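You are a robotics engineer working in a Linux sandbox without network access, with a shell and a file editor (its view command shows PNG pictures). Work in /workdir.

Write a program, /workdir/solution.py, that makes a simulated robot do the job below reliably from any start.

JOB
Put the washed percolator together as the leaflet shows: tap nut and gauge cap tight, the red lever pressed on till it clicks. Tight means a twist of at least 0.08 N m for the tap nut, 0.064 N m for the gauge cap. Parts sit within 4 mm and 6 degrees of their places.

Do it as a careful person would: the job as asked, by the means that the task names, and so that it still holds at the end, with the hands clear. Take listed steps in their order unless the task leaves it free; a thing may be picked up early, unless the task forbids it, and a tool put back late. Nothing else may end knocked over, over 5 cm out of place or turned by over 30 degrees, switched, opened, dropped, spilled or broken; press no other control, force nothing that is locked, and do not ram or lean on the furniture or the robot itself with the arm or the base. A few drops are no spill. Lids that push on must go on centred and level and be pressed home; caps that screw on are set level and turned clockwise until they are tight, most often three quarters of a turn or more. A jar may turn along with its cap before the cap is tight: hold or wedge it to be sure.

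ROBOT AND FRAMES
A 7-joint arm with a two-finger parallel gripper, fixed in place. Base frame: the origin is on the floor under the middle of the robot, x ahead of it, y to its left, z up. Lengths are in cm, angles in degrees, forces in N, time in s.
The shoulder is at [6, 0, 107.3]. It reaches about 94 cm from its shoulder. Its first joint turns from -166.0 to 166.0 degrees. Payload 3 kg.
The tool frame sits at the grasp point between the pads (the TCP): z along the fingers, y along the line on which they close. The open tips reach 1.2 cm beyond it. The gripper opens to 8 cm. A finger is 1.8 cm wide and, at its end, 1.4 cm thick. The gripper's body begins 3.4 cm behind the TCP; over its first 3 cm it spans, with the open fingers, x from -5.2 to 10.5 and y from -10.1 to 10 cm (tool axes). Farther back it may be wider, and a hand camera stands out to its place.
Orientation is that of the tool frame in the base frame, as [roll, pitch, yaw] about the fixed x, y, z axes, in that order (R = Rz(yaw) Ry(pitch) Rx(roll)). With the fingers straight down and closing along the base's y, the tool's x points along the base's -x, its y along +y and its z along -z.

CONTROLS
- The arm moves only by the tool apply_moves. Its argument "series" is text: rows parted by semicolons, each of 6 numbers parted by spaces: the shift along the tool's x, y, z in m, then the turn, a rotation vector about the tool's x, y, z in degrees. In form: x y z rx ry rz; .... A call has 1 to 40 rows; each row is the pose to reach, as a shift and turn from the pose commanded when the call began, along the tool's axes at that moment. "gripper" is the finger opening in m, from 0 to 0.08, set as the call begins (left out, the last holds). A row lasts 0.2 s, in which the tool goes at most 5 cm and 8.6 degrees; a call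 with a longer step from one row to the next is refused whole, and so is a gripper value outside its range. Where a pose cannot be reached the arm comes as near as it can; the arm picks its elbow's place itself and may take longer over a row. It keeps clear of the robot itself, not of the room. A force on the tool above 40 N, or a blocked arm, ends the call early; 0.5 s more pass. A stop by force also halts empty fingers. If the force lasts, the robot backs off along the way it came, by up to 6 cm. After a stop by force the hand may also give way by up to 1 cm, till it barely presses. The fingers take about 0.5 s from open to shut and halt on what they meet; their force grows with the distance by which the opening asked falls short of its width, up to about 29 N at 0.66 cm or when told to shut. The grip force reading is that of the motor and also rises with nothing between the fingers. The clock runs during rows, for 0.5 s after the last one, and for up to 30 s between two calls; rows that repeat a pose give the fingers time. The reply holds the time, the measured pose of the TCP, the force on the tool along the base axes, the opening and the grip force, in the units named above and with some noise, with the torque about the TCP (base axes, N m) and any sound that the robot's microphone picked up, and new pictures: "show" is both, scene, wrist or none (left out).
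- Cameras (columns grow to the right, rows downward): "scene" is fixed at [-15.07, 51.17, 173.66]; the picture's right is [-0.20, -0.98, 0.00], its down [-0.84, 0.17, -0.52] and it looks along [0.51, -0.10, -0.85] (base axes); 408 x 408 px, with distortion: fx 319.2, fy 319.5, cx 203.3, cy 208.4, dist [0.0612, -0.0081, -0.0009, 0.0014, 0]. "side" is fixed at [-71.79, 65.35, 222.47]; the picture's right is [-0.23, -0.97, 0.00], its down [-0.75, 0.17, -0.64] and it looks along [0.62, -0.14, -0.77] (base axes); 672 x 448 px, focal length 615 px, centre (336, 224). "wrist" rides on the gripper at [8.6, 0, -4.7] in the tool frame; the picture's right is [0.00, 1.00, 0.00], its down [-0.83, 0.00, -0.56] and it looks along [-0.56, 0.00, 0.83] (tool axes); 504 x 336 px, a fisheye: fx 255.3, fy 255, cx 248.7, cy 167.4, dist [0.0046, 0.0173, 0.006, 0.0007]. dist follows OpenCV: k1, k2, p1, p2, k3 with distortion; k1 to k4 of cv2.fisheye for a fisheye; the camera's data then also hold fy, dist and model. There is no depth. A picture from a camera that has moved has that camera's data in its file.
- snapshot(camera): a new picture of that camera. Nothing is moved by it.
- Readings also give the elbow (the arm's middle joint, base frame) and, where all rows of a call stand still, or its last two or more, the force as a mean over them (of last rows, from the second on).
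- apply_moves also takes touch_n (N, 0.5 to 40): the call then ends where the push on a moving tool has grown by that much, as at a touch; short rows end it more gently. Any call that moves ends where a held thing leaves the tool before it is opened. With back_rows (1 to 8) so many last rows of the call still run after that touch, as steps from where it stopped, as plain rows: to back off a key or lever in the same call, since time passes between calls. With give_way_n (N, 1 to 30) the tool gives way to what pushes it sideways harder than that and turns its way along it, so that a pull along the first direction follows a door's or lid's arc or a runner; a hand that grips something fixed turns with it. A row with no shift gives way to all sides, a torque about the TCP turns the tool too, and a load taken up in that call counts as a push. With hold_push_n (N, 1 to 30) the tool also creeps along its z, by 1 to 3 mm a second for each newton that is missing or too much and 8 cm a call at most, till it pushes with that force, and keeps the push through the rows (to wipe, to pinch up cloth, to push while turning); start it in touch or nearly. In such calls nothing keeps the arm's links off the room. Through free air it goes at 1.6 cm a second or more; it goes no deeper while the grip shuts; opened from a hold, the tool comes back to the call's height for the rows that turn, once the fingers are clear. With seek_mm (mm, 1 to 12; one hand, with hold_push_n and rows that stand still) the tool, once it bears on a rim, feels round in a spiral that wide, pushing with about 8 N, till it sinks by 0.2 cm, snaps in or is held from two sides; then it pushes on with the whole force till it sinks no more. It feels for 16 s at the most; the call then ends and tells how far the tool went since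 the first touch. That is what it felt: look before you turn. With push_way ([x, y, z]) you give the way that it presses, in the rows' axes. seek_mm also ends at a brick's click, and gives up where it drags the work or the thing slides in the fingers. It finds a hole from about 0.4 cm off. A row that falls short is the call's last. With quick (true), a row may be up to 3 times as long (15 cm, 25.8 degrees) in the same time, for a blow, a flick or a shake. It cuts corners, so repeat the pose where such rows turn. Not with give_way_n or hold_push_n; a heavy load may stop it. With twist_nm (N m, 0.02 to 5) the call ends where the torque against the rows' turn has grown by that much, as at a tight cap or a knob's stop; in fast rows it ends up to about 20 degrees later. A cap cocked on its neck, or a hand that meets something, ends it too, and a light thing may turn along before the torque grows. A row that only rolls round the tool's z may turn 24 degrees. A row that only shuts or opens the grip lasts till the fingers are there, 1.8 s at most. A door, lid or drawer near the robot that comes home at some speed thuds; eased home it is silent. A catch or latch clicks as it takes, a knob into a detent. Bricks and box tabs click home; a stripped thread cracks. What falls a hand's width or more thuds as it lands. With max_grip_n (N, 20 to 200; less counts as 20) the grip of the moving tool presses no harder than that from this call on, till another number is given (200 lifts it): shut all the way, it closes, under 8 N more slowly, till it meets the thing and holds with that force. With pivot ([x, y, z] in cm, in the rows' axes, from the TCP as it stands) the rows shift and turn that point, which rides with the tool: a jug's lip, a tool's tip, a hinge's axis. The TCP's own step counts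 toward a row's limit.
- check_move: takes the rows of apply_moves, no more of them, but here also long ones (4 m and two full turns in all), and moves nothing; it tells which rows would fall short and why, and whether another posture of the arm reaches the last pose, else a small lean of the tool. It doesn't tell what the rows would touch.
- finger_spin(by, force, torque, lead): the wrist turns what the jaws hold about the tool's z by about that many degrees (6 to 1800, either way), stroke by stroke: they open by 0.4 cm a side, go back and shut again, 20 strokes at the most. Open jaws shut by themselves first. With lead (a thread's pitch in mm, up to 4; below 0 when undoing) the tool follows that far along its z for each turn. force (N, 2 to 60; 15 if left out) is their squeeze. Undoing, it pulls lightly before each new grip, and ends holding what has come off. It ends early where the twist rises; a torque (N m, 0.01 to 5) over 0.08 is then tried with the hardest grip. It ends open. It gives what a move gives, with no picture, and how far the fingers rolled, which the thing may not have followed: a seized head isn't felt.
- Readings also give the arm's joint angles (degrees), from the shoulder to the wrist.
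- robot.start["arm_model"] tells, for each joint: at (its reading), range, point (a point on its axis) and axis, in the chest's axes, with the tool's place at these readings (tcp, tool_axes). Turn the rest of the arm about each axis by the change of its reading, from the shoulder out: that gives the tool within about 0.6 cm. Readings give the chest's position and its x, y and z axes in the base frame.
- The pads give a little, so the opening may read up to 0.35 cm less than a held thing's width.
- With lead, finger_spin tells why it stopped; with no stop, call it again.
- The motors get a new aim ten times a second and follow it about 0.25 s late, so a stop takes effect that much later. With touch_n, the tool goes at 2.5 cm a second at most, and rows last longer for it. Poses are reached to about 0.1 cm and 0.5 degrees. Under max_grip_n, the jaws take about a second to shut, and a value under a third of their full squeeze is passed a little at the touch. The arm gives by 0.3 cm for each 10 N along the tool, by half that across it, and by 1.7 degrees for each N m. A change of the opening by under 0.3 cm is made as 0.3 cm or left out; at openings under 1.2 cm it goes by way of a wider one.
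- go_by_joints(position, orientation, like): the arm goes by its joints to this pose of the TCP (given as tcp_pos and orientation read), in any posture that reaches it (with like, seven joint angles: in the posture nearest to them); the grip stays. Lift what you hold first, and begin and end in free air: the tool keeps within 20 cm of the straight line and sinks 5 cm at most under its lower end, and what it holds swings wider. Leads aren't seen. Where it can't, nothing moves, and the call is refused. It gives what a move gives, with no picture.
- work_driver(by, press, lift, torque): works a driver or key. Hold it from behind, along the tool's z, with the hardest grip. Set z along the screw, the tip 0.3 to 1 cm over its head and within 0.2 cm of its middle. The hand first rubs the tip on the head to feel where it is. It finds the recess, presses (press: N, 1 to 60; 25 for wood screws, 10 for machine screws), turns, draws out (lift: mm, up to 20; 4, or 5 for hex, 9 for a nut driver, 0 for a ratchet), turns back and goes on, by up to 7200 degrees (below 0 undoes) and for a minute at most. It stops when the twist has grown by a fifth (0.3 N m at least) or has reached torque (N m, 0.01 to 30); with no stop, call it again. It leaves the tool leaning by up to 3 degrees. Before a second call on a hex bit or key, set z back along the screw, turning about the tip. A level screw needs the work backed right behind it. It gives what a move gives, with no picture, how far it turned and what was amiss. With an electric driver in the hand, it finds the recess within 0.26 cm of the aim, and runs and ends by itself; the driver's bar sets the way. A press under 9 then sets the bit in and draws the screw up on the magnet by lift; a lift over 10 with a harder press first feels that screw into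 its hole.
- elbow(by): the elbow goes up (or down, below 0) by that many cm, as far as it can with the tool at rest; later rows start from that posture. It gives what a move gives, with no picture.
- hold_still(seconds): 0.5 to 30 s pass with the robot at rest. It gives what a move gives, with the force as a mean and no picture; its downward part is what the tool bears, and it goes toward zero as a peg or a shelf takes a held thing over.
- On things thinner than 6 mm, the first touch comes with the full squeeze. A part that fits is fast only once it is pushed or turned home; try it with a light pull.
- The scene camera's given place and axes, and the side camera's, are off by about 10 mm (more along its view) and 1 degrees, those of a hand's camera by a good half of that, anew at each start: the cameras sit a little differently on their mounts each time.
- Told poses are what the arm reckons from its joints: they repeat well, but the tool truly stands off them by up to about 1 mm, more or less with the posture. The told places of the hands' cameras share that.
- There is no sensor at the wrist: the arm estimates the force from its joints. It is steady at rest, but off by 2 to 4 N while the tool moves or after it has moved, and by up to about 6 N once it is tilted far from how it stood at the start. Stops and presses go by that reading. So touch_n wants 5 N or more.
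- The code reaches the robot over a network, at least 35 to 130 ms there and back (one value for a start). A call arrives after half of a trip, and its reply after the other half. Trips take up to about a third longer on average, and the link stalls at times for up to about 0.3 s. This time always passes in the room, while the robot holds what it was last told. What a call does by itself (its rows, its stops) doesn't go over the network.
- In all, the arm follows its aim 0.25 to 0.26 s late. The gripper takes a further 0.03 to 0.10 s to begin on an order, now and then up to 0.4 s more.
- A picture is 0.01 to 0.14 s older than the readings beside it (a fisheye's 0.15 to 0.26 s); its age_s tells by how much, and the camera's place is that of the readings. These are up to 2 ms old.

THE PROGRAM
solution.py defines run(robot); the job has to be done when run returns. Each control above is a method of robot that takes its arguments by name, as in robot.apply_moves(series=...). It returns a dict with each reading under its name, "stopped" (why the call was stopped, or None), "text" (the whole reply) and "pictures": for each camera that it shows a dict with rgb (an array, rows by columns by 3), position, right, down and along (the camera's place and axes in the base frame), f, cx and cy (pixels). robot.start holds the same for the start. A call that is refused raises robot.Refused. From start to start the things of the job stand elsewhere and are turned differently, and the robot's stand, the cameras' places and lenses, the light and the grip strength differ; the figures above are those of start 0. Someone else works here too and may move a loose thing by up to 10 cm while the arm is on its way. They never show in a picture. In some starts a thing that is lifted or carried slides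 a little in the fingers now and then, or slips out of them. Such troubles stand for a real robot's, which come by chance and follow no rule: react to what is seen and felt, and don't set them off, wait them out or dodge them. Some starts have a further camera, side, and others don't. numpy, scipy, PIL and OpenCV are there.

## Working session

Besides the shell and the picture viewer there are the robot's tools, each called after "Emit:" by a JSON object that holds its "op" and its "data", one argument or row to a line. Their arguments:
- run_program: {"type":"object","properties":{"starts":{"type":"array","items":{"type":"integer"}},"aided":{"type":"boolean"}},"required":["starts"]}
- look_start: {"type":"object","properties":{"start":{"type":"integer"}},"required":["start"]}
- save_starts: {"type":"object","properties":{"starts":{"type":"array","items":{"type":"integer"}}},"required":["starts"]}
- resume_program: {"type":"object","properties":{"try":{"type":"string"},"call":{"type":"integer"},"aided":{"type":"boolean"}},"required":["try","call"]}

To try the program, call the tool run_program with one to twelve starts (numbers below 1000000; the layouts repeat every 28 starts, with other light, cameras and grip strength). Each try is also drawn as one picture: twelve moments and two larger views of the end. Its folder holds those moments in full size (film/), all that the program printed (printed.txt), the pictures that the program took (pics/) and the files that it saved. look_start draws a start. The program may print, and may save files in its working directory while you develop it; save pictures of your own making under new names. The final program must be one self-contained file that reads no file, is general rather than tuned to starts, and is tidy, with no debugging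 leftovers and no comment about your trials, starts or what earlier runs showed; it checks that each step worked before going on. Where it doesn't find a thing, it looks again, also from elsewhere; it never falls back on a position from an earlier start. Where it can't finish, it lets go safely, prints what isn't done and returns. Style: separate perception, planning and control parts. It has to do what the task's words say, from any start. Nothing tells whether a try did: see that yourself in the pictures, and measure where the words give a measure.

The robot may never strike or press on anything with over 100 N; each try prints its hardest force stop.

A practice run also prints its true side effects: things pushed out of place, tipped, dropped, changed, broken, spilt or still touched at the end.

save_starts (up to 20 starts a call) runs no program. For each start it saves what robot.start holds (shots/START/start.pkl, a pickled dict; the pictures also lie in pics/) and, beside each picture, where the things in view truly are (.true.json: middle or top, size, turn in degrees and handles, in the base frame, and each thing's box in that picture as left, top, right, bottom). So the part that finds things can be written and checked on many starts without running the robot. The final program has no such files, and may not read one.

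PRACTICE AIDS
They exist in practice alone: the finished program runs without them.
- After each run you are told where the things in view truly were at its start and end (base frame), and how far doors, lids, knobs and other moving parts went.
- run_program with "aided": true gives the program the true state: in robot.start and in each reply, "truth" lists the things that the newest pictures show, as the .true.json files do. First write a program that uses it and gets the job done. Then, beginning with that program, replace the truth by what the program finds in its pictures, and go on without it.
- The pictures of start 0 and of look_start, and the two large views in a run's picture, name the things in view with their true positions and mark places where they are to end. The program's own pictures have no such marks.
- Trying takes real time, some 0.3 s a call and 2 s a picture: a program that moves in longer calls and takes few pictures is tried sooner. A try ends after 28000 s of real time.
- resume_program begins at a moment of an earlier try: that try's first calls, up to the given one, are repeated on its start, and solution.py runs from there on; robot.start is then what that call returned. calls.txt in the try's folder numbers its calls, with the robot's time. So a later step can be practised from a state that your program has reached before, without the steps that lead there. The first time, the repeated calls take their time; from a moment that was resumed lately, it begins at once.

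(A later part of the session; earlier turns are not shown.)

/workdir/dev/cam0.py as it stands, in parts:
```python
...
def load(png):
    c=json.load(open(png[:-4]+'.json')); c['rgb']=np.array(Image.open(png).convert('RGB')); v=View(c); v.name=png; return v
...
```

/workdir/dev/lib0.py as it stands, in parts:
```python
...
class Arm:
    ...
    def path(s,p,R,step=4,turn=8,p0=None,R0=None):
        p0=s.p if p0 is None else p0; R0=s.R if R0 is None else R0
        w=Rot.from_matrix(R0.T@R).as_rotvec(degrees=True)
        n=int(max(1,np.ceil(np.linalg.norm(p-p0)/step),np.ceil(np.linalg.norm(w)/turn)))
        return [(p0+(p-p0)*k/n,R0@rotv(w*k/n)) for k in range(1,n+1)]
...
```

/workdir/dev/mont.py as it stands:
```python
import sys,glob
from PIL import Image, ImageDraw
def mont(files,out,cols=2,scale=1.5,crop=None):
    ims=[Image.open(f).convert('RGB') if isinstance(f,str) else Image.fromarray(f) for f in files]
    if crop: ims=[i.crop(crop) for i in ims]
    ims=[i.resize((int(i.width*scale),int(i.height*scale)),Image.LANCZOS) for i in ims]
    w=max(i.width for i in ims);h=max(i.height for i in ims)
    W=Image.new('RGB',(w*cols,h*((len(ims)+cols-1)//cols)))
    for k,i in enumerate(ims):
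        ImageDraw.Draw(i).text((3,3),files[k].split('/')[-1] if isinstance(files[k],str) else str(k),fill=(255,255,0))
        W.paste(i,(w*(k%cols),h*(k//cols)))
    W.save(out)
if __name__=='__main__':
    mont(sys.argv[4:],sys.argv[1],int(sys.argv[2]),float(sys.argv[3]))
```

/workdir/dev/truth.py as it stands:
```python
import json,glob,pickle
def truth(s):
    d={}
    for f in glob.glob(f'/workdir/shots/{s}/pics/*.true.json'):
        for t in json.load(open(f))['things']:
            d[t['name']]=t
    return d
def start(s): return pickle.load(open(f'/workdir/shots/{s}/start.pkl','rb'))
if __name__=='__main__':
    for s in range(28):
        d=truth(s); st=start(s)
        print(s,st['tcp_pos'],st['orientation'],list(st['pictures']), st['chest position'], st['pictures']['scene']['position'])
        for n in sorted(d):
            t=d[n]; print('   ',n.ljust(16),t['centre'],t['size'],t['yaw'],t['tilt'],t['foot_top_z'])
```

Emit:
{"op": "run_program", "data": {
  "starts": [1,3,5,9,10,11,13,14,20,22,25,27],
  "aided": true
}}

```text
start 1: the program ran to its end; ended at 101 s after 59 calls; force stops 0; side effects: none; picture: runs/015_start1/film.png
truly, at the start (base frame, cm): percolator middle [48.0, 37.4, 86.3], turned -45.0 degrees; tap plunger middle [9.5, 50.1, 77.2], turned -18.0 degrees; sight tube middle [54.4, 13.4, 83.1], turned -43.0 degrees; pump stem middle [85.6, 34.4, 81.6], turned -139.0 degrees; filter basket middle [68.7, 24.4, 77.3], turned -43.0 degrees; spreader plate middle [66.1, 5.9, 75.8], turned -43.0 degrees; percolator lid middle [27.1, 60.4, 77.4], turned -40.0 degrees; tap nut middle [14.1, 50.4, 75.7], turned -40.0 degrees; tap lever middle [19.4, 46.0, 77.1], turned -40.0 degrees; gauge cap middle [25.2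, 42.8, 76.3], turned 89.0 degrees; blue parts tray middle [24.1, 56.7, 74.5], turned -40.0 degrees
truly, at the end (base frame, cm): percolator middle [48.0, 37.4, 86.3], turned -45.0 degrees; tap plunger middle [9.5, 50.1, 77.2], turned -18.0 degrees; sight tube middle [54.4, 13.4, 83.1], turned -43.0 degrees; pump stem middle [85.6, 34.4, 81.6], turned -139.0 degrees; filter basket middle [68.7, 24.4, 77.3], turned -43.0 degrees; spreader plate middle [66.1, 5.9, 75.8], turned -43.0 degrees; percolator lid middle [27.1, 60.4, 77.4], turned -40.0 degrees; tap nut middle [14.1, 50.4, 75.7], turned -40.0 degrees; tap lever middle [19.4, 46.0, 77.1], turned -40.0 degrees; gauge cap middle [25.2, 42.8, 76.3], turned 89.0 degrees; teal parts tray middle [67.4, 14.9, 75.9], turned -43.0 degrees; yellow t-shirt middle [77.8, 66.1, 77.8], its own corners (two of the hem, then the upper outer ends) [[84.6, 71.3, 74.2], [79.5, 63.8, 74.1], [69.5, 71.9, 74.1], [87.2, 64.9, 74.2]], the middle of its top edge [67.3, 64.1, 74.1], 17% lying open
filter basket NO POSE

start 3: the program ran to its end; ended at 109 s after 61 calls; force stops 0; side effects: none; picture: runs/015_start3/film.png
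truly, at the start (base frame, cm): percolator middle [52.4, 2.1, 86.3], turned -90.0 degrees; tap plunger middle [36.7, 38.5, 76.4], turned -156.0 degrees; sight tube middle [45.4, -24.2, 83.1], turned -80.0 degrees; pump stem middle [67.9, -39.4, 82.4], turned 97.0 degrees; filter basket middle [63.5, -24.1, 77.3], turned -80.0 degrees; spreader plate middle [50.2, -37.3, 75.8], turned -80.0 degrees; percolator lid middle [58.0, 36.4, 77.5], turned 84.0 degrees; tap nut middle [42.2, 33.7, 75.7], turned -75.0 degrees; tap lever middle [35.5, 44.9, 74.9], turned -179.0 degrees; gauge cap middle [41.2, 24.7, 76.3], turned -171.0 degrees; teal parts tray middle [56.7, -30.9, 75.9], turned -80.0 degrees
truly, at the end (base frame, cm): percolator middle [52.4, 2.1, 86.3], turned -90.0 degrees; tap plunger middle [36.7, 38.5, 76.4], turned -156.0 degrees; sight tube middle [45.4, -24.2, 83.1], turned -80.0 degrees; pump stem middle [67.9, -39.4, 82.4], turned 97.0 degrees; filter basket middle [63.5, -24.1, 77.3], turned -80.0 degrees; spreader plate middle [50.2, -37.3, 75.8], turned -80.0 degrees; percolator lid middle [58.0, 36.4, 77.5], turned 84.0 degrees; tap nut middle [42.2, 33.7, 75.7], turned -75.0 degrees; tap lever middle [35.5, 44.9, 74.9], turned -179.0 degrees; gauge cap middle [48.0, 22.5, 76.3], turned -172.0 degrees; teal parts tray middle [56.7, -30.9, 75.9], turned -80.0 degrees

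start 5: the program ran to its end; ended at 110 s after 61 calls; force stops 0; side effects: none; picture: runs/015_start5/film.png
truly, at the start (base frame, cm): percolator middle [47.2, 36.4, 86.3], turned -45.0 degrees; tap plunger middle [5.0, 54.1, 76.4], turned -35.0 degrees; sight tube middle [55.2, 14.1, 83.1], turned -45.0 degrees; pump stem middle [86.4, 32.1, 81.6], turned -42.0 degrees; filter basket middle [69.9, 24.6, 77.3], turned -45.0 degrees; spreader plate middle [66.6, 6.2, 75.8], turned -45.0 degrees; percolator lid middle [29.2, 61.0, 77.4], turned -45.0 degrees; tap nut middle [15.3, 52.3, 75.7], turned -45.0 degrees; tap lever middle [8.1, 58.3, 76.1], turned -45.0 degrees; gauge cap middle [26.4, 41.9, 76.3], turned -64.0 degrees; blue parts tray middle [25.8, 57.6, 74.5], turned -45.0 degrees
truly, at the end (base frame, cm): percolator middle [47.2, 36.4, 86.3], turned -45.0 degrees; tap plunger middle [5.0, 54.1, 76.4], turned -35.0 degrees; sight tube middle [55.2, 14.1, 83.1], turned -45.0 degrees; pump stem middle [86.4, 32.1, 81.6], turned -42.0 degrees; filter basket middle [69.9, 24.6, 77.3], turned -45.0 degrees; spreader plate middle [66.6, 6.2, 75.8], turned -45.0 degrees; percolator lid middle [29.2, 61.0, 77.4], turned -45.0 degrees; tap nut middle [15.3, 52.3, 75.7], turned -45.0 degrees; tap lever middle [8.1, 58.3, 76.1], turned -45.0 degrees; gauge cap middle [26.4, 41.9, 76.3], turned -64.0 degrees; teal parts tray middle [68.2, 15.2, 75.9], turned -45.0 degrees; yellow t-shirt middle [77.8, 66.1, 77.8], its own corners (two of the hem, then the upper outer ends) [[84.6, 71.3, 74.2], [79.5, 63.8, 74.1], [69.5, 71.9, 74.1], [87.2, 64.9, 74.2]], the middle of its top edge [67.3, 64.1, 74.1], 17% lying open

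start 9: the program ran to its end; ended at 110 s after 63 calls; force stops 0; side effects: none; picture: runs/015_start9/film.png
truly, at the start (base frame, cm): percolator middle [70.4, 7.5, 86.3], turned -90.0 degrees; tap plunger middle [52.0, 33.9, 76.4], turned -37.0 degrees; sight tube middle [59.7, -14.5, 83.1], turned -92.0 degrees; pump stem middle [77.0, -33.7, 82.4], turned 18.0 degrees; filter basket middle [77.4, -18.0, 77.3], turned -92.0 degrees; spreader plate middle [61.8, -28.2, 75.8], turned -92.0 degrees; percolator lid middle [75.2, 39.3, 77.5], turned 83.0 degrees; tap nut middle [57.8, 41.2, 75.7], turned -90.0 degrees; tap lever middle [50.3, 25.4, 74.9], turned 176.0 degrees; gauge cap middle [59.4, 26.1, 76.3], turned 26.0 degrees; teal parts tray middle [69.4, -23.3, 75.9], turned -92.0 degrees
truly, at the end (base frame, cm): percolator middle [70.4, 7.5, 86.3], turned -90.0 degrees; tap plunger middle [52.0, 33.9, 76.4], turned -37.0 degrees; sight tube middle [59.7, -14.5, 83.1], turned -92.0 degrees; pump stem middle [77.0, -33.7, 82.4], turned 18.0 degrees; filter basket middle [77.4, -18.0, 77.3], turned -92.0 degrees; spreader plate middle [61.8, -28.2, 75.8], turned -92.0 degrees; percolator lid middle [75.2, 39.3, 77.5], turned 83.0 degrees; tap nut middle [57.8, 41.2, 75.7], turned -90.0 degrees; tap lever middle [50.3, 25.4, 74.9], turned 176.0 degrees; gauge cap middle [59.4, 26.1, 76.3], turned 26.0 degrees; teal parts tray middle [69.4, -23.3, 75.9], turned -92.0 degrees

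start 10: the program ran to its end; ended at 104 s after 59 calls; force stops 0; side effects: none; picture: runs/015_start10/film.png
truly, at the start (base frame, cm): percolator middle [51.6, 48.0, 86.3], turned -45.0 degrees; tap plunger middle [25.2, 48.0, 76.4], turned 159.0 degrees; sight tube middle [62.5, 24.2, 83.1], turned -38.0 degrees; pump stem middle [90.7, 29.1, 82.4], turned -123.0 degrees; filter basket middle [75.8, 36.5, 77.3], turned -38.0 degrees; spreader plate middle [74.9, 17.8, 75.8], turned -38.0 degrees; percolator lid middle [33.0, 72.5, 77.4], turned -44.0 degrees; tap nut middle [14.2, 67.7, 75.7], turned -3.0 degrees; tap lever middle [23.9, 61.9, 75.8], turned 174.0 degrees; gauge cap middle [28.8, 54.3, 76.3], turned -44.0 degrees
truly, at the end (base frame, cm): percolator middle [51.6, 48.0, 86.3], turned -45.0 degrees; tap plunger middle [25.2, 48.0, 76.4], turned 159.0 degrees; sight tube middle [62.5, 24.2, 83.1], turned -38.0 degrees; pump stem middle [90.7, 29.1, 82.4], turned -123.0 degrees; filter basket middle [75.8, 36.5, 77.3], turned -38.0 degrees; spreader plate middle [74.9, 17.8, 75.8], turned -38.0 degrees; percolator lid middle [33.0, 72.5, 77.4], turned -44.0 degrees; tap nut middle [14.2, 67.7, 75.7], turned -3.0 degrees; tap lever middle [23.9, 61.9, 75.8], turned 174.0 degrees; gauge cap middle [28.8, 54.3, 76.3], turned -44.0 degrees; teal parts tray middle [75.4, 27.0, 75.9], turned -38.0 degrees
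pot NO POSE

start 11: the program ran to its end; ended at 107 s after 61 calls; force stops 0; side effects: none; picture: runs/015_start11/film.png
truly, at the start (base frame, cm): percolator middle [47.4, 36.5, 86.3], turned -45.0 degrees; tap plunger middle [6.0, 57.4, 77.2], turned 83.0 degrees; sight tube middle [56.5, 12.4, 83.1], turned -45.0 degrees; pump stem middle [81.2, 43.8, 81.6], turned 53.0 degrees; filter basket middle [71.3, 22.8, 77.3], turned -45.0 degrees; spreader plate middle [67.9, 4.4, 75.8], turned -45.0 degrees; percolator lid middle [27.2, 61.2, 77.4], turned -52.0 degrees; tap nut middle [12.4, 54.2, 75.7], turned -52.0 degrees; tap lever middle [10.0, 60.7, 75.8], turned 19.0 degrees; gauge cap middle [18.1, 43.7, 76.3], turned 117.0 degrees; blue parts tray middle [23.4, 58.2, 74.5], turned -52.0 degrees
truly, at the end (base frame, cm): percolator middle [47.4, 36.5, 86.3], turned -45.0 degrees; tap plunger middle [6.0, 57.4, 77.2], turned 83.0 degrees; sight tube middle [56.5, 12.4, 83.1], turned -45.0 degrees; pump stem middle [81.2, 43.8, 81.6], turned 53.0 degrees; filter basket middle [71.3, 22.8, 77.3], turned -45.0 degrees; spreader plate middle [67.9, 4.4, 75.8], turned -45.0 degrees; percolator lid middle [27.2, 61.2, 77.4], turned -52.0 degrees; tap nut middle [12.4, 54.2, 75.7], turned -52.0 degrees; tap lever middle [10.0, 60.7, 75.8], turned 19.0 degrees; gauge cap middle [18.1, 43.7, 76.3], turned 117.0 degrees; yellow t-shirt middle [77.8, 66.1, 77.8], its own corners (two of the hem, then the upper outer ends) [[84.6, 71.3, 74.2], [79.5, 63.8, 74.1], [69.5, 71.9, 74.1], [87.2, 64.9, 74.2]], the middle of its top edge [67.3, 64.1, 74.1], 17% lying open; teal parts tray middle [69.6, 13.4, 75.9], turned -45.0 degrees

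start 13: the program ran to its end; ended at 106 s after 61 calls; force stops 0; side effects: none; picture: runs/015_start13/film.png
truly, at the start (base frame, cm): percolator middle [50.2, 40.7, 86.3], turned -44.0 degrees; tap plunger middle [12.3, 63.0, 77.3], turned 98.0 degrees; sight tube middle [59.0, 17.9, 83.1], turned -49.0 degrees; pump stem middle [88.0, 18.6, 82.4], turned 80.0 degrees; filter basket middle [74.4, 27.4, 77.3], turned -49.0 degrees; spreader plate middle [70.0, 9.3, 75.8], turned -49.0 degrees; percolator lid middle [32.4, 66.2, 77.4], turned -44.0 degrees; tap nut middle [18.5, 57.3, 75.7], turned -44.0 degrees; tap lever middle [16.9, 50.0, 75.7], turned -134.0 degrees; gauge cap middle [28.1, 48.0, 76.3], turned -44.0 degrees; blue parts tray middle [29.0, 62.8, 74.5], turned -44.0 degrees
truly, at the end (base frame, cm): percolator middle [50.2, 40.7, 86.3], turned -44.0 degrees; tap plunger middle [12.3, 63.0, 77.3], turned 98.0 degrees; sight tube middle [59.0, 17.9, 83.1], turned -49.0 degrees; pump stem middle [88.0, 18.6, 82.4], turned 80.0 degrees; filter basket middle [74.4, 27.4, 77.3], turned -49.0 degrees; spreader plate middle [70.0, 9.3, 75.8], turned -49.0 degrees; percolator lid middle [32.4, 66.2, 77.4], turned -44.0 degrees; tap nut middle [18.5, 57.3, 75.7], turned -44.0 degrees; tap lever middle [16.9, 50.0, 75.7], turned -134.0 degrees; gauge cap middle [28.1, 48.0, 76.3], turned -44.0 degrees; teal parts tray middle [72.2, 18.2, 75.9], turned -49.0 degrees

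start 14: the program ran to its end; ended at 106 s after 63 calls; force stops 0; side effects: none; picture: runs/015_start14/film.png
truly, at the start (base frame, cm): percolator middle [59.9, -2.4, 86.3], turned -90.0 degrees; tap plunger middle [43.9, 40.7, 77.3], turned -106.0 degrees; sight tube middle [52.0, -27.2, 83.1], turned -87.0 degrees; pump stem middle [72.0, -44.0, 82.4], turned 98.0 degrees; filter basket middle [69.9, -29.3, 77.3], turned -87.0 degrees; spreader plate middle [55.2, -40.8, 75.8], turned -87.0 degrees; percolator lid middle [63.1, 30.5, 77.4], turned -84.0 degrees; tap nut middle [48.6, 30.9, 75.7], turned 21.0 degrees; tap lever middle [47.5, 25.7, 77.1], turned -84.0 degrees; gauge cap middle [47.9, 18.1, 76.3], turned 157.0 degrees
truly, at the end (base frame, cm): percolator middle [59.9, -2.4, 86.3], turned -90.0 degrees; tap plunger middle [43.9, 40.7, 77.3], turned -106.0 degrees; sight tube middle [52.0, -27.2, 83.1], turned -87.0 degrees; pump stem middle [72.0, -44.0, 82.4], turned 98.0 degrees; filter basket middle [69.9, -29.3, 77.3], turned -87.0 degrees; spreader plate middle [55.2, -40.8, 75.8], turned -87.0 degrees; percolator lid middle [63.1, 30.5, 77.4], turned -84.0 degrees; tap nut middle [48.6, 30.9, 75.7], turned 21.0 degrees; tap lever middle [47.5, 25.7, 77.1], turned -84.0 degrees; gauge cap middle [47.9, 18.1, 76.3], turned 157.0 degrees; teal parts tray middle [62.4, -35.2, 75.9], turned -87.0 degrees

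start 20: the program ran to its end; ended at 111 s after 61 calls; force stops 0; side effects: none; picture: runs/015_start20/film.png
truly, at the start (base frame, cm): percolator middle [48.0, 30.4, 86.3], turned -45.0 degrees; tap plunger middle [9.8, 42.7, 77.2], turned 151.0 degrees; sight tube middle [59.8, 10.3, 83.1], turned -43.0 degrees; pump stem middle [82.8, 13.1, 82.4], turned 107.0 degrees; filter basket middle [74.0, 21.4, 77.3], turned -43.0 degrees; spreader plate middle [71.5, 2.9, 75.8], turned -43.0 degrees; percolator lid middle [24.9, 54.5, 77.4], turned 147.0 degrees; tap nut middle [11.3, 45.9, 75.7], turned -40.0 degrees; tap lever middle [15.0, 38.4, 76.0], turned 50.0 degrees; gauge cap middle [21.5, 37.2, 76.3], turned -40.0 degrees; blue parts tray middle [21.3, 52.0, 74.5], turned -40.0 degrees
truly, at the end (base frame, cm): percolator middle [48.0, 30.4, 86.3], turned -45.0 degrees; tap plunger middle [9.8, 42.7, 77.2], turned 151.0 degrees; sight tube middle [59.8, 10.3, 83.1], turned -43.0 degrees; pump stem middle [82.8, 13.1, 82.4], turned 107.0 degrees; filter basket middle [74.0, 21.4, 77.3], turned -43.0 degrees; spreader plate middle [71.5, 2.9, 75.8], turned -43.0 degrees; percolator lid middle [24.9, 54.5, 77.4], turned 147.0 degrees; tap nut middle [11.3, 45.9, 75.7], turned -40.0 degrees; tap lever middle [15.0, 38.4, 76.0], turned 50.0 degrees; gauge cap middle [21.5, 37.2, 76.3], turned -40.0 degrees; teal parts tray middle [72.8, 11.9, 75.9], turned -43.0 degrees

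start 22: the program ran to its end; ended at 105 s after 61 calls; force stops 0; side effects: none; picture: runs/015_start22/film.png
truly, at the start (base frame, cm): percolator middle [37.7, 41.1, 86.3], turned -42.0 degrees; tap plunger middle [3.1, 59.3, 77.2], turned -7.0 degrees; sight tube middle [45.3, 16.7, 83.1], turned -45.0 degrees; pump stem middle [74.4, 36.3, 81.6], turned -97.0 degrees; filter basket middle [62.4, 25.6, 77.3], turned 48.0 degrees; spreader plate middle [56.7, 8.8, 75.8], turned -45.0 degrees; percolator lid middle [18.4, 64.7, 77.4], turned -45.0 degrees; tap nut middle [7.9, 54.6, 75.7], turned 115.0 degrees; tap lever middle [-4.0, 53.6, 74.9], turned -177.0 degrees; gauge cap middle [16.2, 46.5, 76.3], turned -136.0 degrees; teal parts tray middle [58.4, 17.8, 75.9], turned -45.0 degrees
truly, at the end (base frame, cm): percolator middle [37.7, 41.1, 86.3], turned -42.0 degrees; tap plunger middle [3.1, 59.3, 77.2], turned -7.0 degrees; sight tube middle [45.3, 16.7, 83.1], turned -45.0 degrees; pump stem middle [74.4, 36.3, 81.6], turned -97.0 degrees; filter basket middle [62.4, 25.6, 77.3], turned 48.0 degrees; spreader plate middle [56.7, 8.8, 75.8], turned -45.0 degrees; percolator lid middle [18.4, 64.7, 77.4], turned -45.0 degrees; tap nut middle [7.9, 54.6, 75.7], turned 115.0 degrees; tap lever middle [-4.0, 53.6, 74.9], turned -177.0 degrees; gauge cap middle [16.2, 46.5, 76.3], turned -136.0 degrees; teal parts tray middle [58.4, 17.8, 75.9], turned -45.0 degrees; yellow t-shirt middle [67.2, 69.6, 77.8], its own corners (two of the hem, then the upper outer ends) [[74.0, 74.8, 74.2], [68.9, 67.4, 74.1], [58.9, 75.5, 74.1], [76.6, 68.4, 74.2]], the middle of its top edge [56.7, 67.6, 74.1], 17% lying open

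start 25: the program ran to its end; ended at 107 s after 63 calls; force stops 0; side effects: none; picture: runs/015_start25/film.png
truly, at the start (base frame, cm): percolator middle [68.6, 2.5, 86.3], turned -88.0 degrees; tap plunger middle [53.1, 47.2, 76.5], turned -141.0 degrees; sight tube middle [59.2, -21.5, 83.1], turned -86.0 degrees; pump stem middle [77.2, -39.4, 82.4], turned -134.0 degrees; filter basket middle [78.1, -27.1, 77.3], turned 87.0 degrees; spreader plate middle [62.6, -35.0, 75.8], turned -86.0 degrees; percolator lid middle [74.3, 35.5, 77.4], turned -180.0 degrees; tap nut middle [58.7, 37.4, 75.7], turned -92.0 degrees; tap lever middle [58.5, 30.5, 77.1], turned -92.0 degrees; gauge cap middle [57.1, 25.4, 76.3], turned 17.0 degrees
truly, at the end (base frame, cm): percolator middle [68.6, 2.5, 86.3], turned -88.0 degrees; tap plunger middle [53.1, 47.2, 76.5], turned -141.0 degrees; sight tube middle [59.2, -21.5, 83.1], turned -86.0 degrees; pump stem middle [77.2, -39.4, 82.4], turned -134.0 degrees; filter basket middle [78.1, -27.1, 77.3], turned 87.0 degrees; spreader plate middle [62.6, -35.0, 75.8], turned -86.0 degrees; percolator lid middle [74.3, 35.5, 77.4], turned -180.0 degrees; tap nut middle [58.7, 37.4, 75.7], turned -92.0 degrees; tap lever middle [58.5, 30.5, 77.1], turned -92.0 degrees; gauge cap middle [57.1, 25.4, 76.3], turned 17.0 degrees; teal parts tray middle [69.8, -29.3, 75.9], turned -86.0 degrees

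start 27: the program ran to its end; ended at 107 s after 61 calls; force stops 0; side effects: none; picture: runs/015_start27/film.png
truly, at the start (base frame, cm): percolator middle [48.0, 44.5, 86.3], turned -45.0 degrees; tap plunger middle [17.8, 48.2, 76.4], turned 56.0 degrees; sight tube middle [55.6, 20.4, 83.1], turned -46.0 degrees; pump stem middle [78.5, 49.3, 81.6], turned -20.0 degrees; filter basket middle [70.5, 30.6, 77.3], turned -46.0 degrees; spreader plate middle [66.9, 12.3, 75.8], turned -46.0 degrees; percolator lid middle [29.8, 69.3, 77.4], turned -41.0 degrees; tap nut middle [15.3, 59.4, 75.7], turned -45.0 degrees; tap lever middle [18.9, 54.6, 75.8], turned 140.0 degrees; gauge cap middle [23.1, 51.2, 76.3], turned 58.0 degrees
truly, at the end (base frame, cm): percolator middle [48.0, 44.5, 86.3], turned -45.0 degrees; tap plunger middle [17.8, 48.2, 76.4], turned 56.0 degrees; sight tube middle [55.6, 20.4, 83.1], turned -46.0 degrees; pump stem middle [78.5, 49.3, 81.6], turned -20.0 degrees; filter basket middle [70.5, 30.6, 77.3], turned -46.0 degrees; spreader plate middle [66.9, 12.3, 75.8], turned -46.0 degrees; percolator lid middle [29.8, 69.3, 77.4], turned -41.0 degrees; tap nut middle [15.3, 59.4, 75.7], turned -45.0 degrees; tap lever middle [18.9, 54.6, 75.8], turned 140.0 degrees; gauge cap middle [23.1, 51.2, 76.3], turned 58.0 degrees; yellow t-shirt middle [77.8, 73.1, 77.8], its own corners (two of the hem, then the upper outer ends) [[84.6, 78.4, 74.2], [79.5, 70.9, 74.1], [69.5, 79.0, 74.1], [87.2, 71.9, 74.2]], the middle of its top edge [67.3, 71.2, 74.1], 17% lying open; teal parts tray middle [68.7, 21.3, 75.9], turned -46.0 degrees
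```

```bash
cd /workdir; cat > dev/data.py <<'E'
import sys,glob,pickle; sys.path.insert(0,'/workdir/dev')
from mont import mont
from truth import *
RUNS={int(d.split('start')[1]):d for d in sorted(glob.glob('/workdir/runs/01[45]_start*'))}
def log(s): return pickle.load(open(RUNS[s]+'/log.pkl','rb'))[1]
E
python3 - <<'E'
import sys; sys.path.insert(0,'/workdir/dev')
from data import *
ss=sorted(RUNS); print(ss)
mont([[e[1]['rgb'] for e in log(s) if e[0]=='left'][0] for s in ss],'/workdir/view/a.png',4,.8)
E
```

```text
[1, 3, 4, 5, 6, 9, 10, 11, 13, 14, 16, 19, 20, 22, 25, 27]
```

View /workdir/view/a.png

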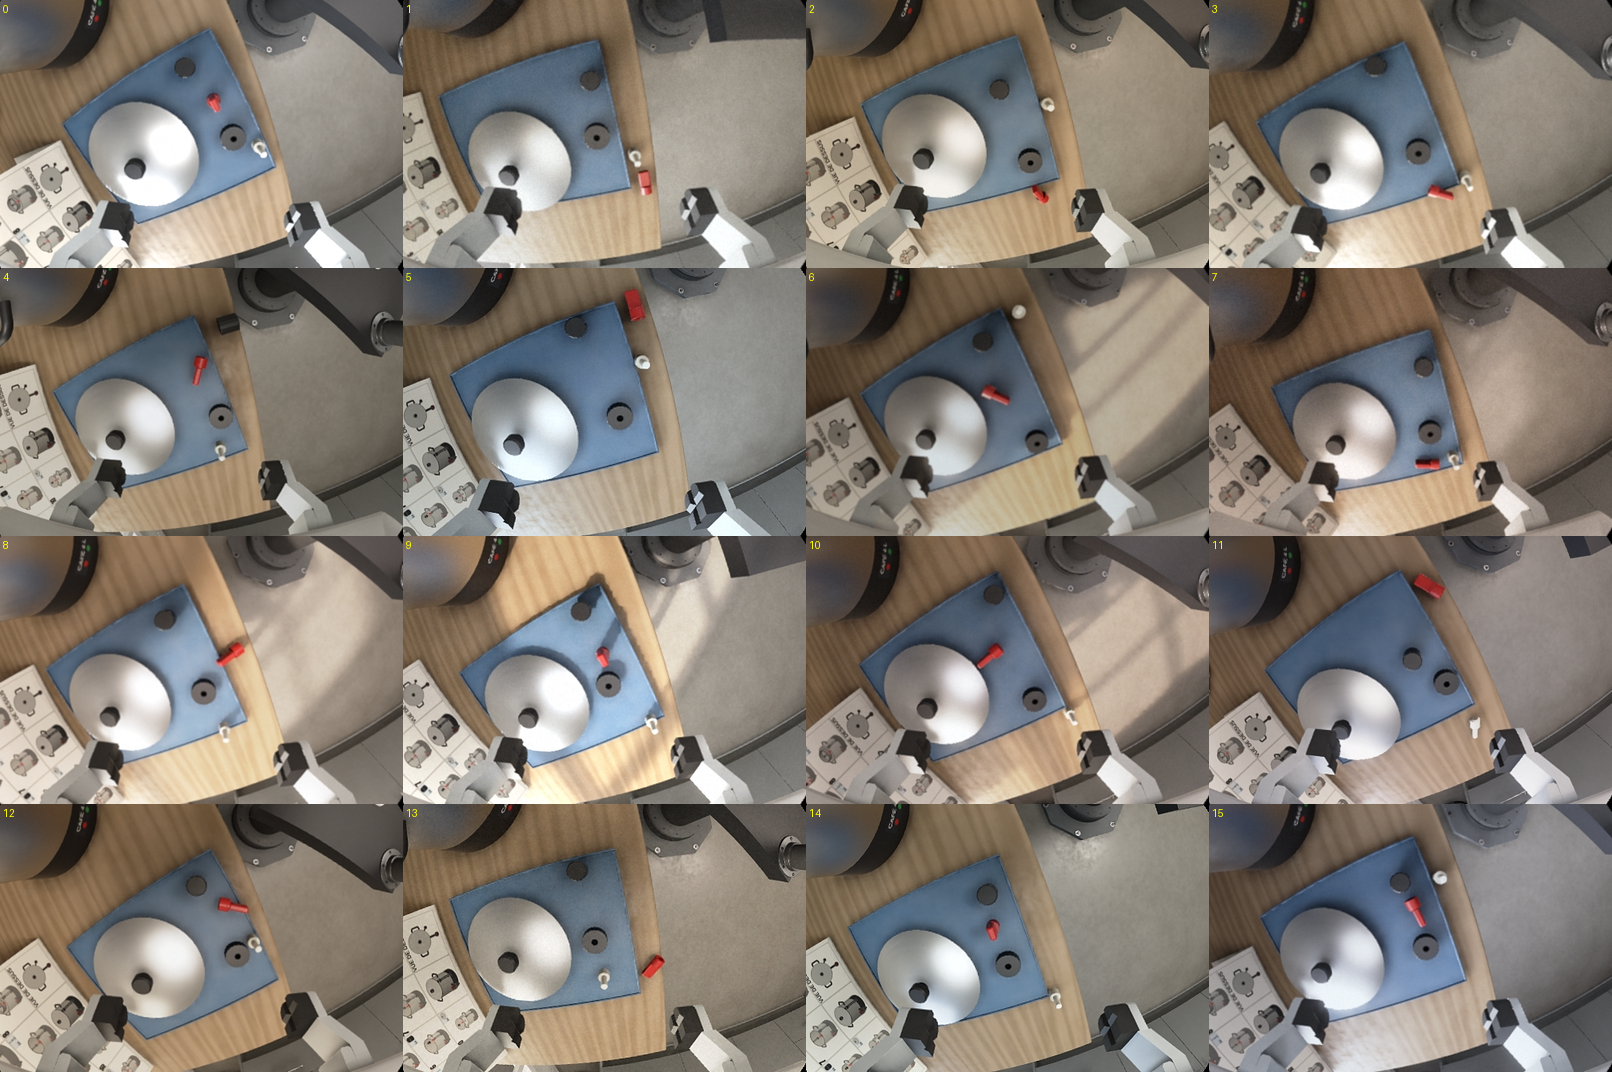

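```bash
cd /workdir; python3 - <<'E'
import sys; sys.path.insert(0,'/workdir/dev')
from data import *
import cv2
ims=[]
for n in ('tap plunger','tap nut','gauge cap','tap lever'):
    for s in (3,4,5,6,10,13,14,19):
        im=[e[1]['rgb'] for e in log(s) if e[0]==n][0][167-62:167+62,250-62:250+62]
        ims.append(cv2.resize(im,(200,200),interpolation=cv2.INTER_CUBIC))
mont(ims,'/workdir/view/a.png',8,1)
ims=[]
for s in (3,10,14,16):
    L=log(s)
    for n,k in (('right',0),('sight tube',0),('filter basket',0),('pump stem',0)): ims.append([e[1]['rgb'] for e in L if e[0]==n][k])
mont(ims,'/workdir/view/b.png',4,.8)
E
```

```text
(no output)
```

View /workdir/view/a.png

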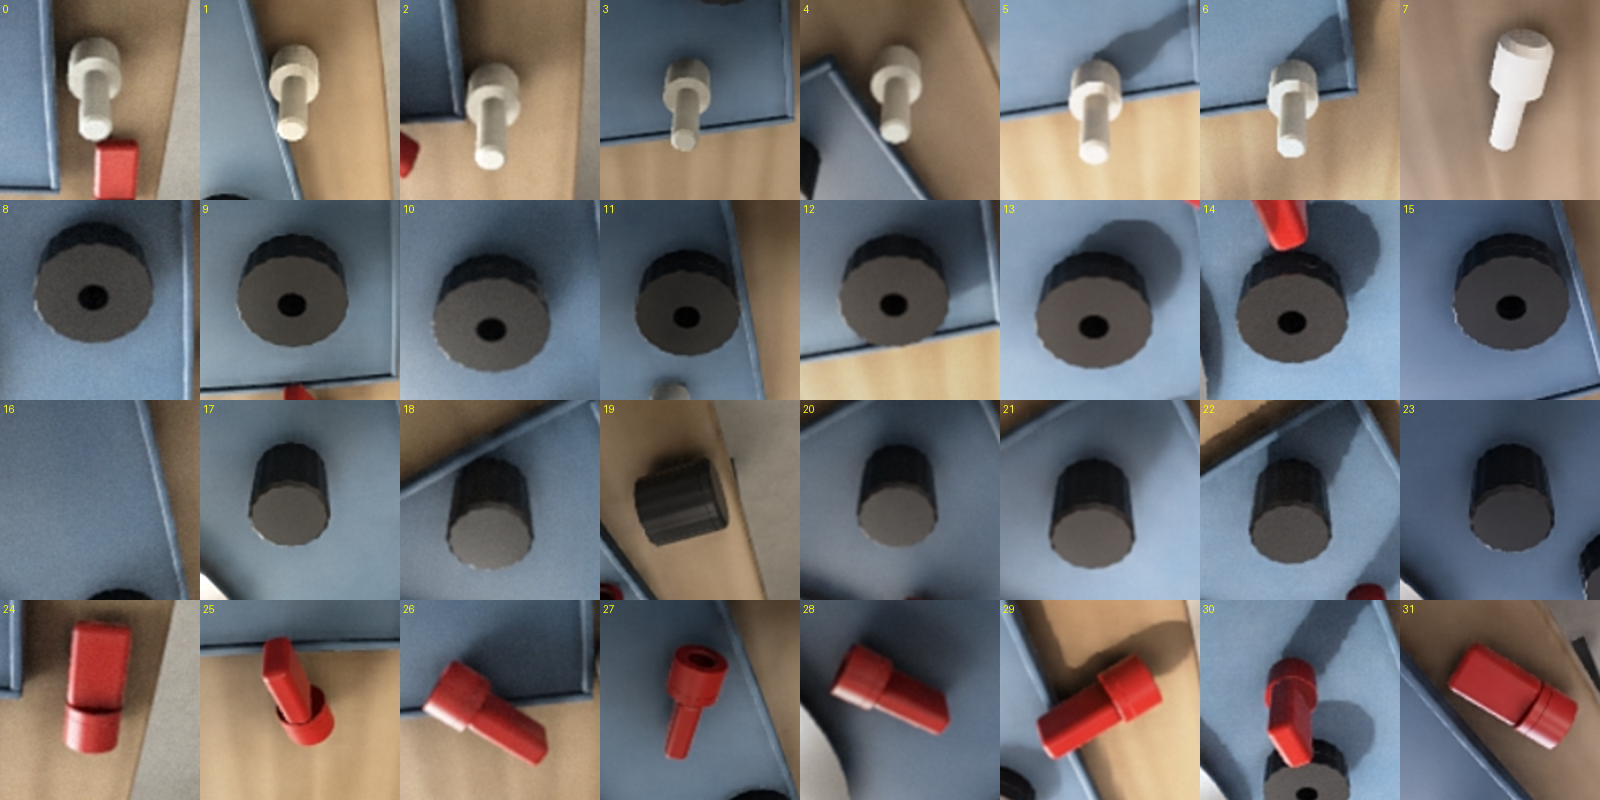

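View /workdir/view/b.png

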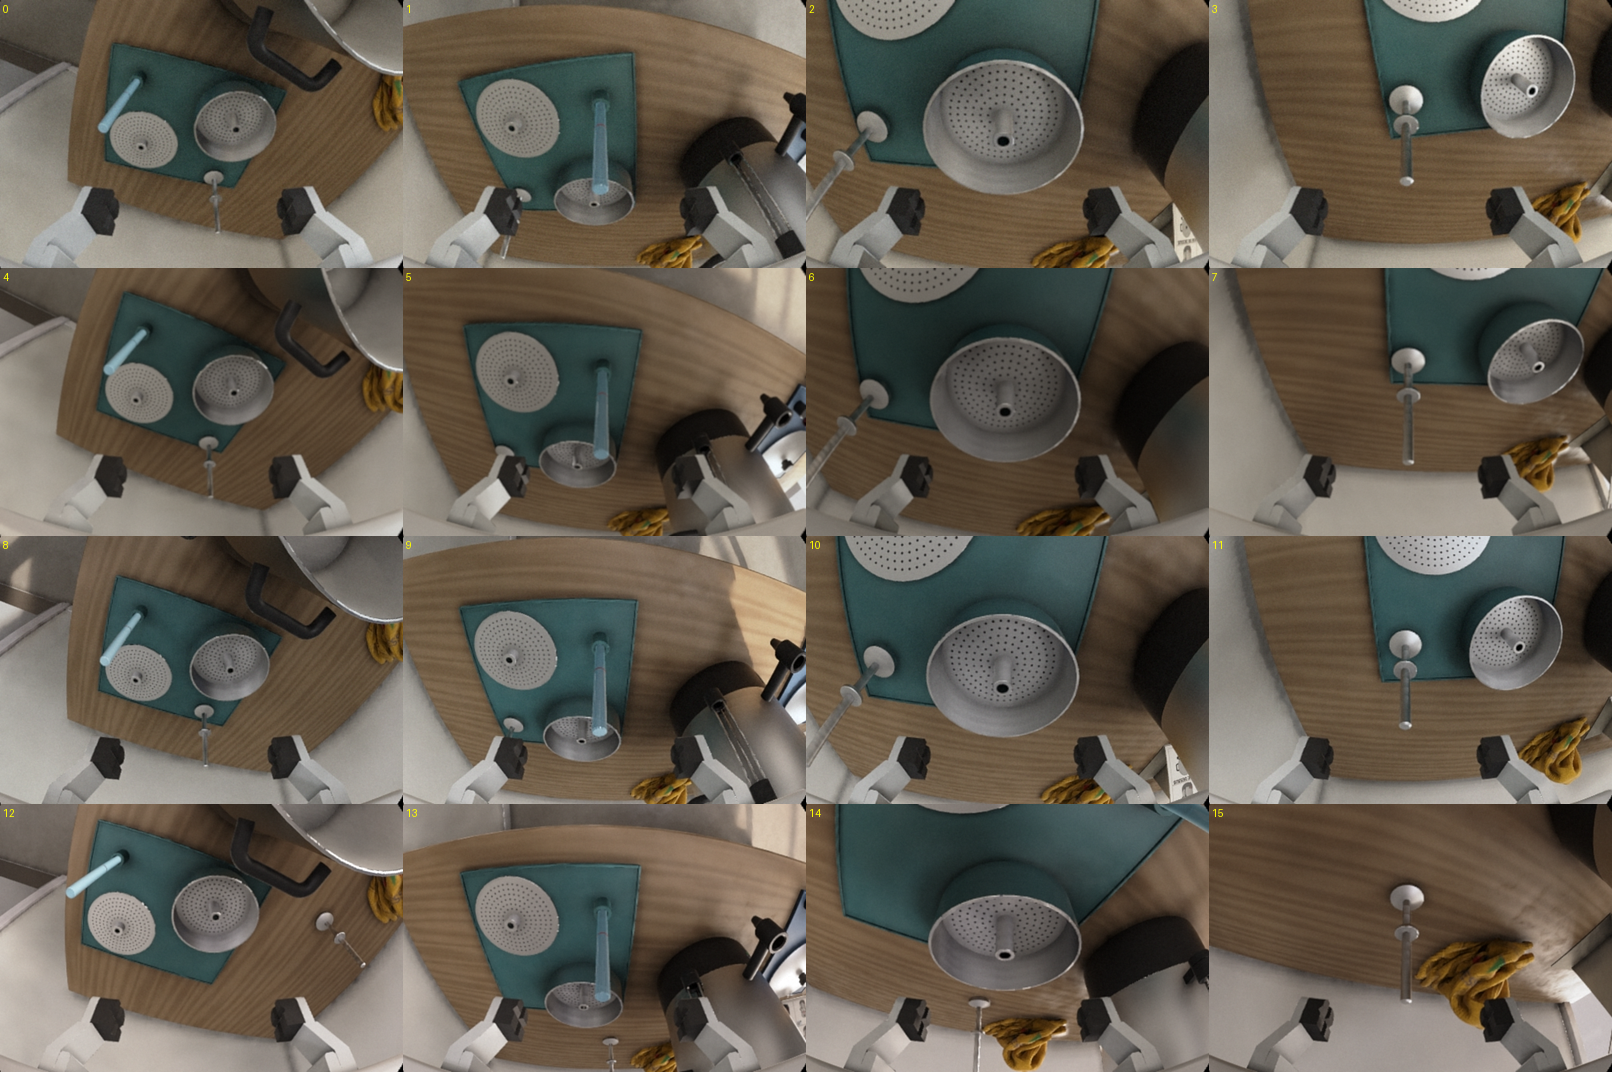

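```bash
cd /workdir; ls; ls src dev runs; wc -l src/*; cat src/a_geometry.py
```

```text
dev
pics
runs
shots
solution.py
src
start0
view
dev:
cam0.py
circ.py
collect.py
data.py
fake.py
h0.npy
kin.py
kin0.py
kin1.py
lib0.py
mk_collect.py
mont.py
mount.py
summ.py
t1.py
t2.py
t3.py
t4.py
t5.py
truth.py
w0.py

runs:
002_start1
004_start0
005_start0
006_start0
007_start0
008_start0
009_start0
010_start0
011_start0
012_start0
013_start0
014_start16
014_start19
014_start4
014_start6
015_start1
015_start10
015_start11
015_start13
015_start14
015_start20
015_start22
015_start25
015_start27
015_start3
015_start5
015_start9

src:
a_geometry.py
d_planning.py
e_arm.py
  109 src/a_geometry.py
  233 src/d_planning.py
   79 src/e_arm.py
  421 total
"""Puts the percolator together: tap, sight gauge, pump, basket, plate and lid.

Lengths are in cm, angles in degrees, forces in N. The file has four parts: the shapes of
the things, perception (hand camera), planning (arm model) and control (moves and job steps).
"""
from dataclasses import dataclass, field

import cv2
import numpy as np
from scipy import ndimage
from scipy.optimize import least_squares
from scipy.spatial.transform import Rotation

# ======================================================================================
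# Geometry
# ======================================================================================

UP = np.array([0.0, 0.0, 1.0])


class Trouble(Exception):
    """A step did not go as it should."""


def norm(v):
    return np.linalg.norm(v, axis=-1)


def unit(v):
    v = np.asarray(v, float)
    return v / (norm(v)[..., None] + 1e-12)


def heading(angle):
    """The level unit vector at this azimuth."""
    a = np.radians(angle)
    return np.stack([np.cos(a), np.sin(a), np.zeros_like(a)], -1)


def azimuth(v):
    return np.degrees(np.arctan2(v[..., 1], v[..., 0]))


def wrap(angle):
    return (angle + 180.0) % 360.0 - 180.0


def angle_between(a, b):
    return np.degrees(np.arccos(np.clip(unit(a) @ unit(b), -1, 1)))


def at_height(p, z):
    return np.array([p[0], p[1], z])


def spin(axis, angle):
    """Rotation matrices about the coordinate axis 0, 1 or 2."""
    a = np.radians(angle)
    i, j = (axis + 1) % 3, (axis + 2) % 3
    R = np.zeros(np.shape(a) + (3, 3))
    R[..., axis, axis] = 1
    R[..., i, i] = R[..., j, j] = np.cos(a)
    R[..., j, i], R[..., i, j] = np.sin(a), -np.sin(a)
    return R


def from_rotvec(v):
    return Rotation.from_rotvec(np.array(v, float), degrees=True).as_matrix()


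def to_rotvec(R):
    return Rotation.from_matrix(R).as_rotvec(degrees=True)


class Pose:
    """A place p and axes R. Calling it maps points from its own frame to the outer one."""

    def __init__(self, p=(0, 0, 0), R=np.eye(3)):
        self.p, self.R = np.array(p, float), np.array(R, float)

    def __call__(self, points):
        return np.asarray(points, float) @ self.R.T + self.p

    def __matmul__(self, other):
        return Pose(self(other.p), self.R @ other.R)

    @property
    def axis(self):
        return self.R[:, 2]

    @property
    def tilt(self):
        return angle_between(self.axis, UP)

    def inverse(self):
        return Pose(-self.R.T @ self.p, self.R.T)

    def shifted(self, shift):
        return Pose(self.p + shift, self.R)

    def raised(self, height):
        return self.shifted(height * UP)


def hand_pose(p, facing, lean=0.0):
    """Fingers down at p with the camera towards `facing`; a positive lean lowers the camera."""
    return Pose(p, spin(2, facing) @ spin(0, 180.0) @ spin(1, -lean))
```

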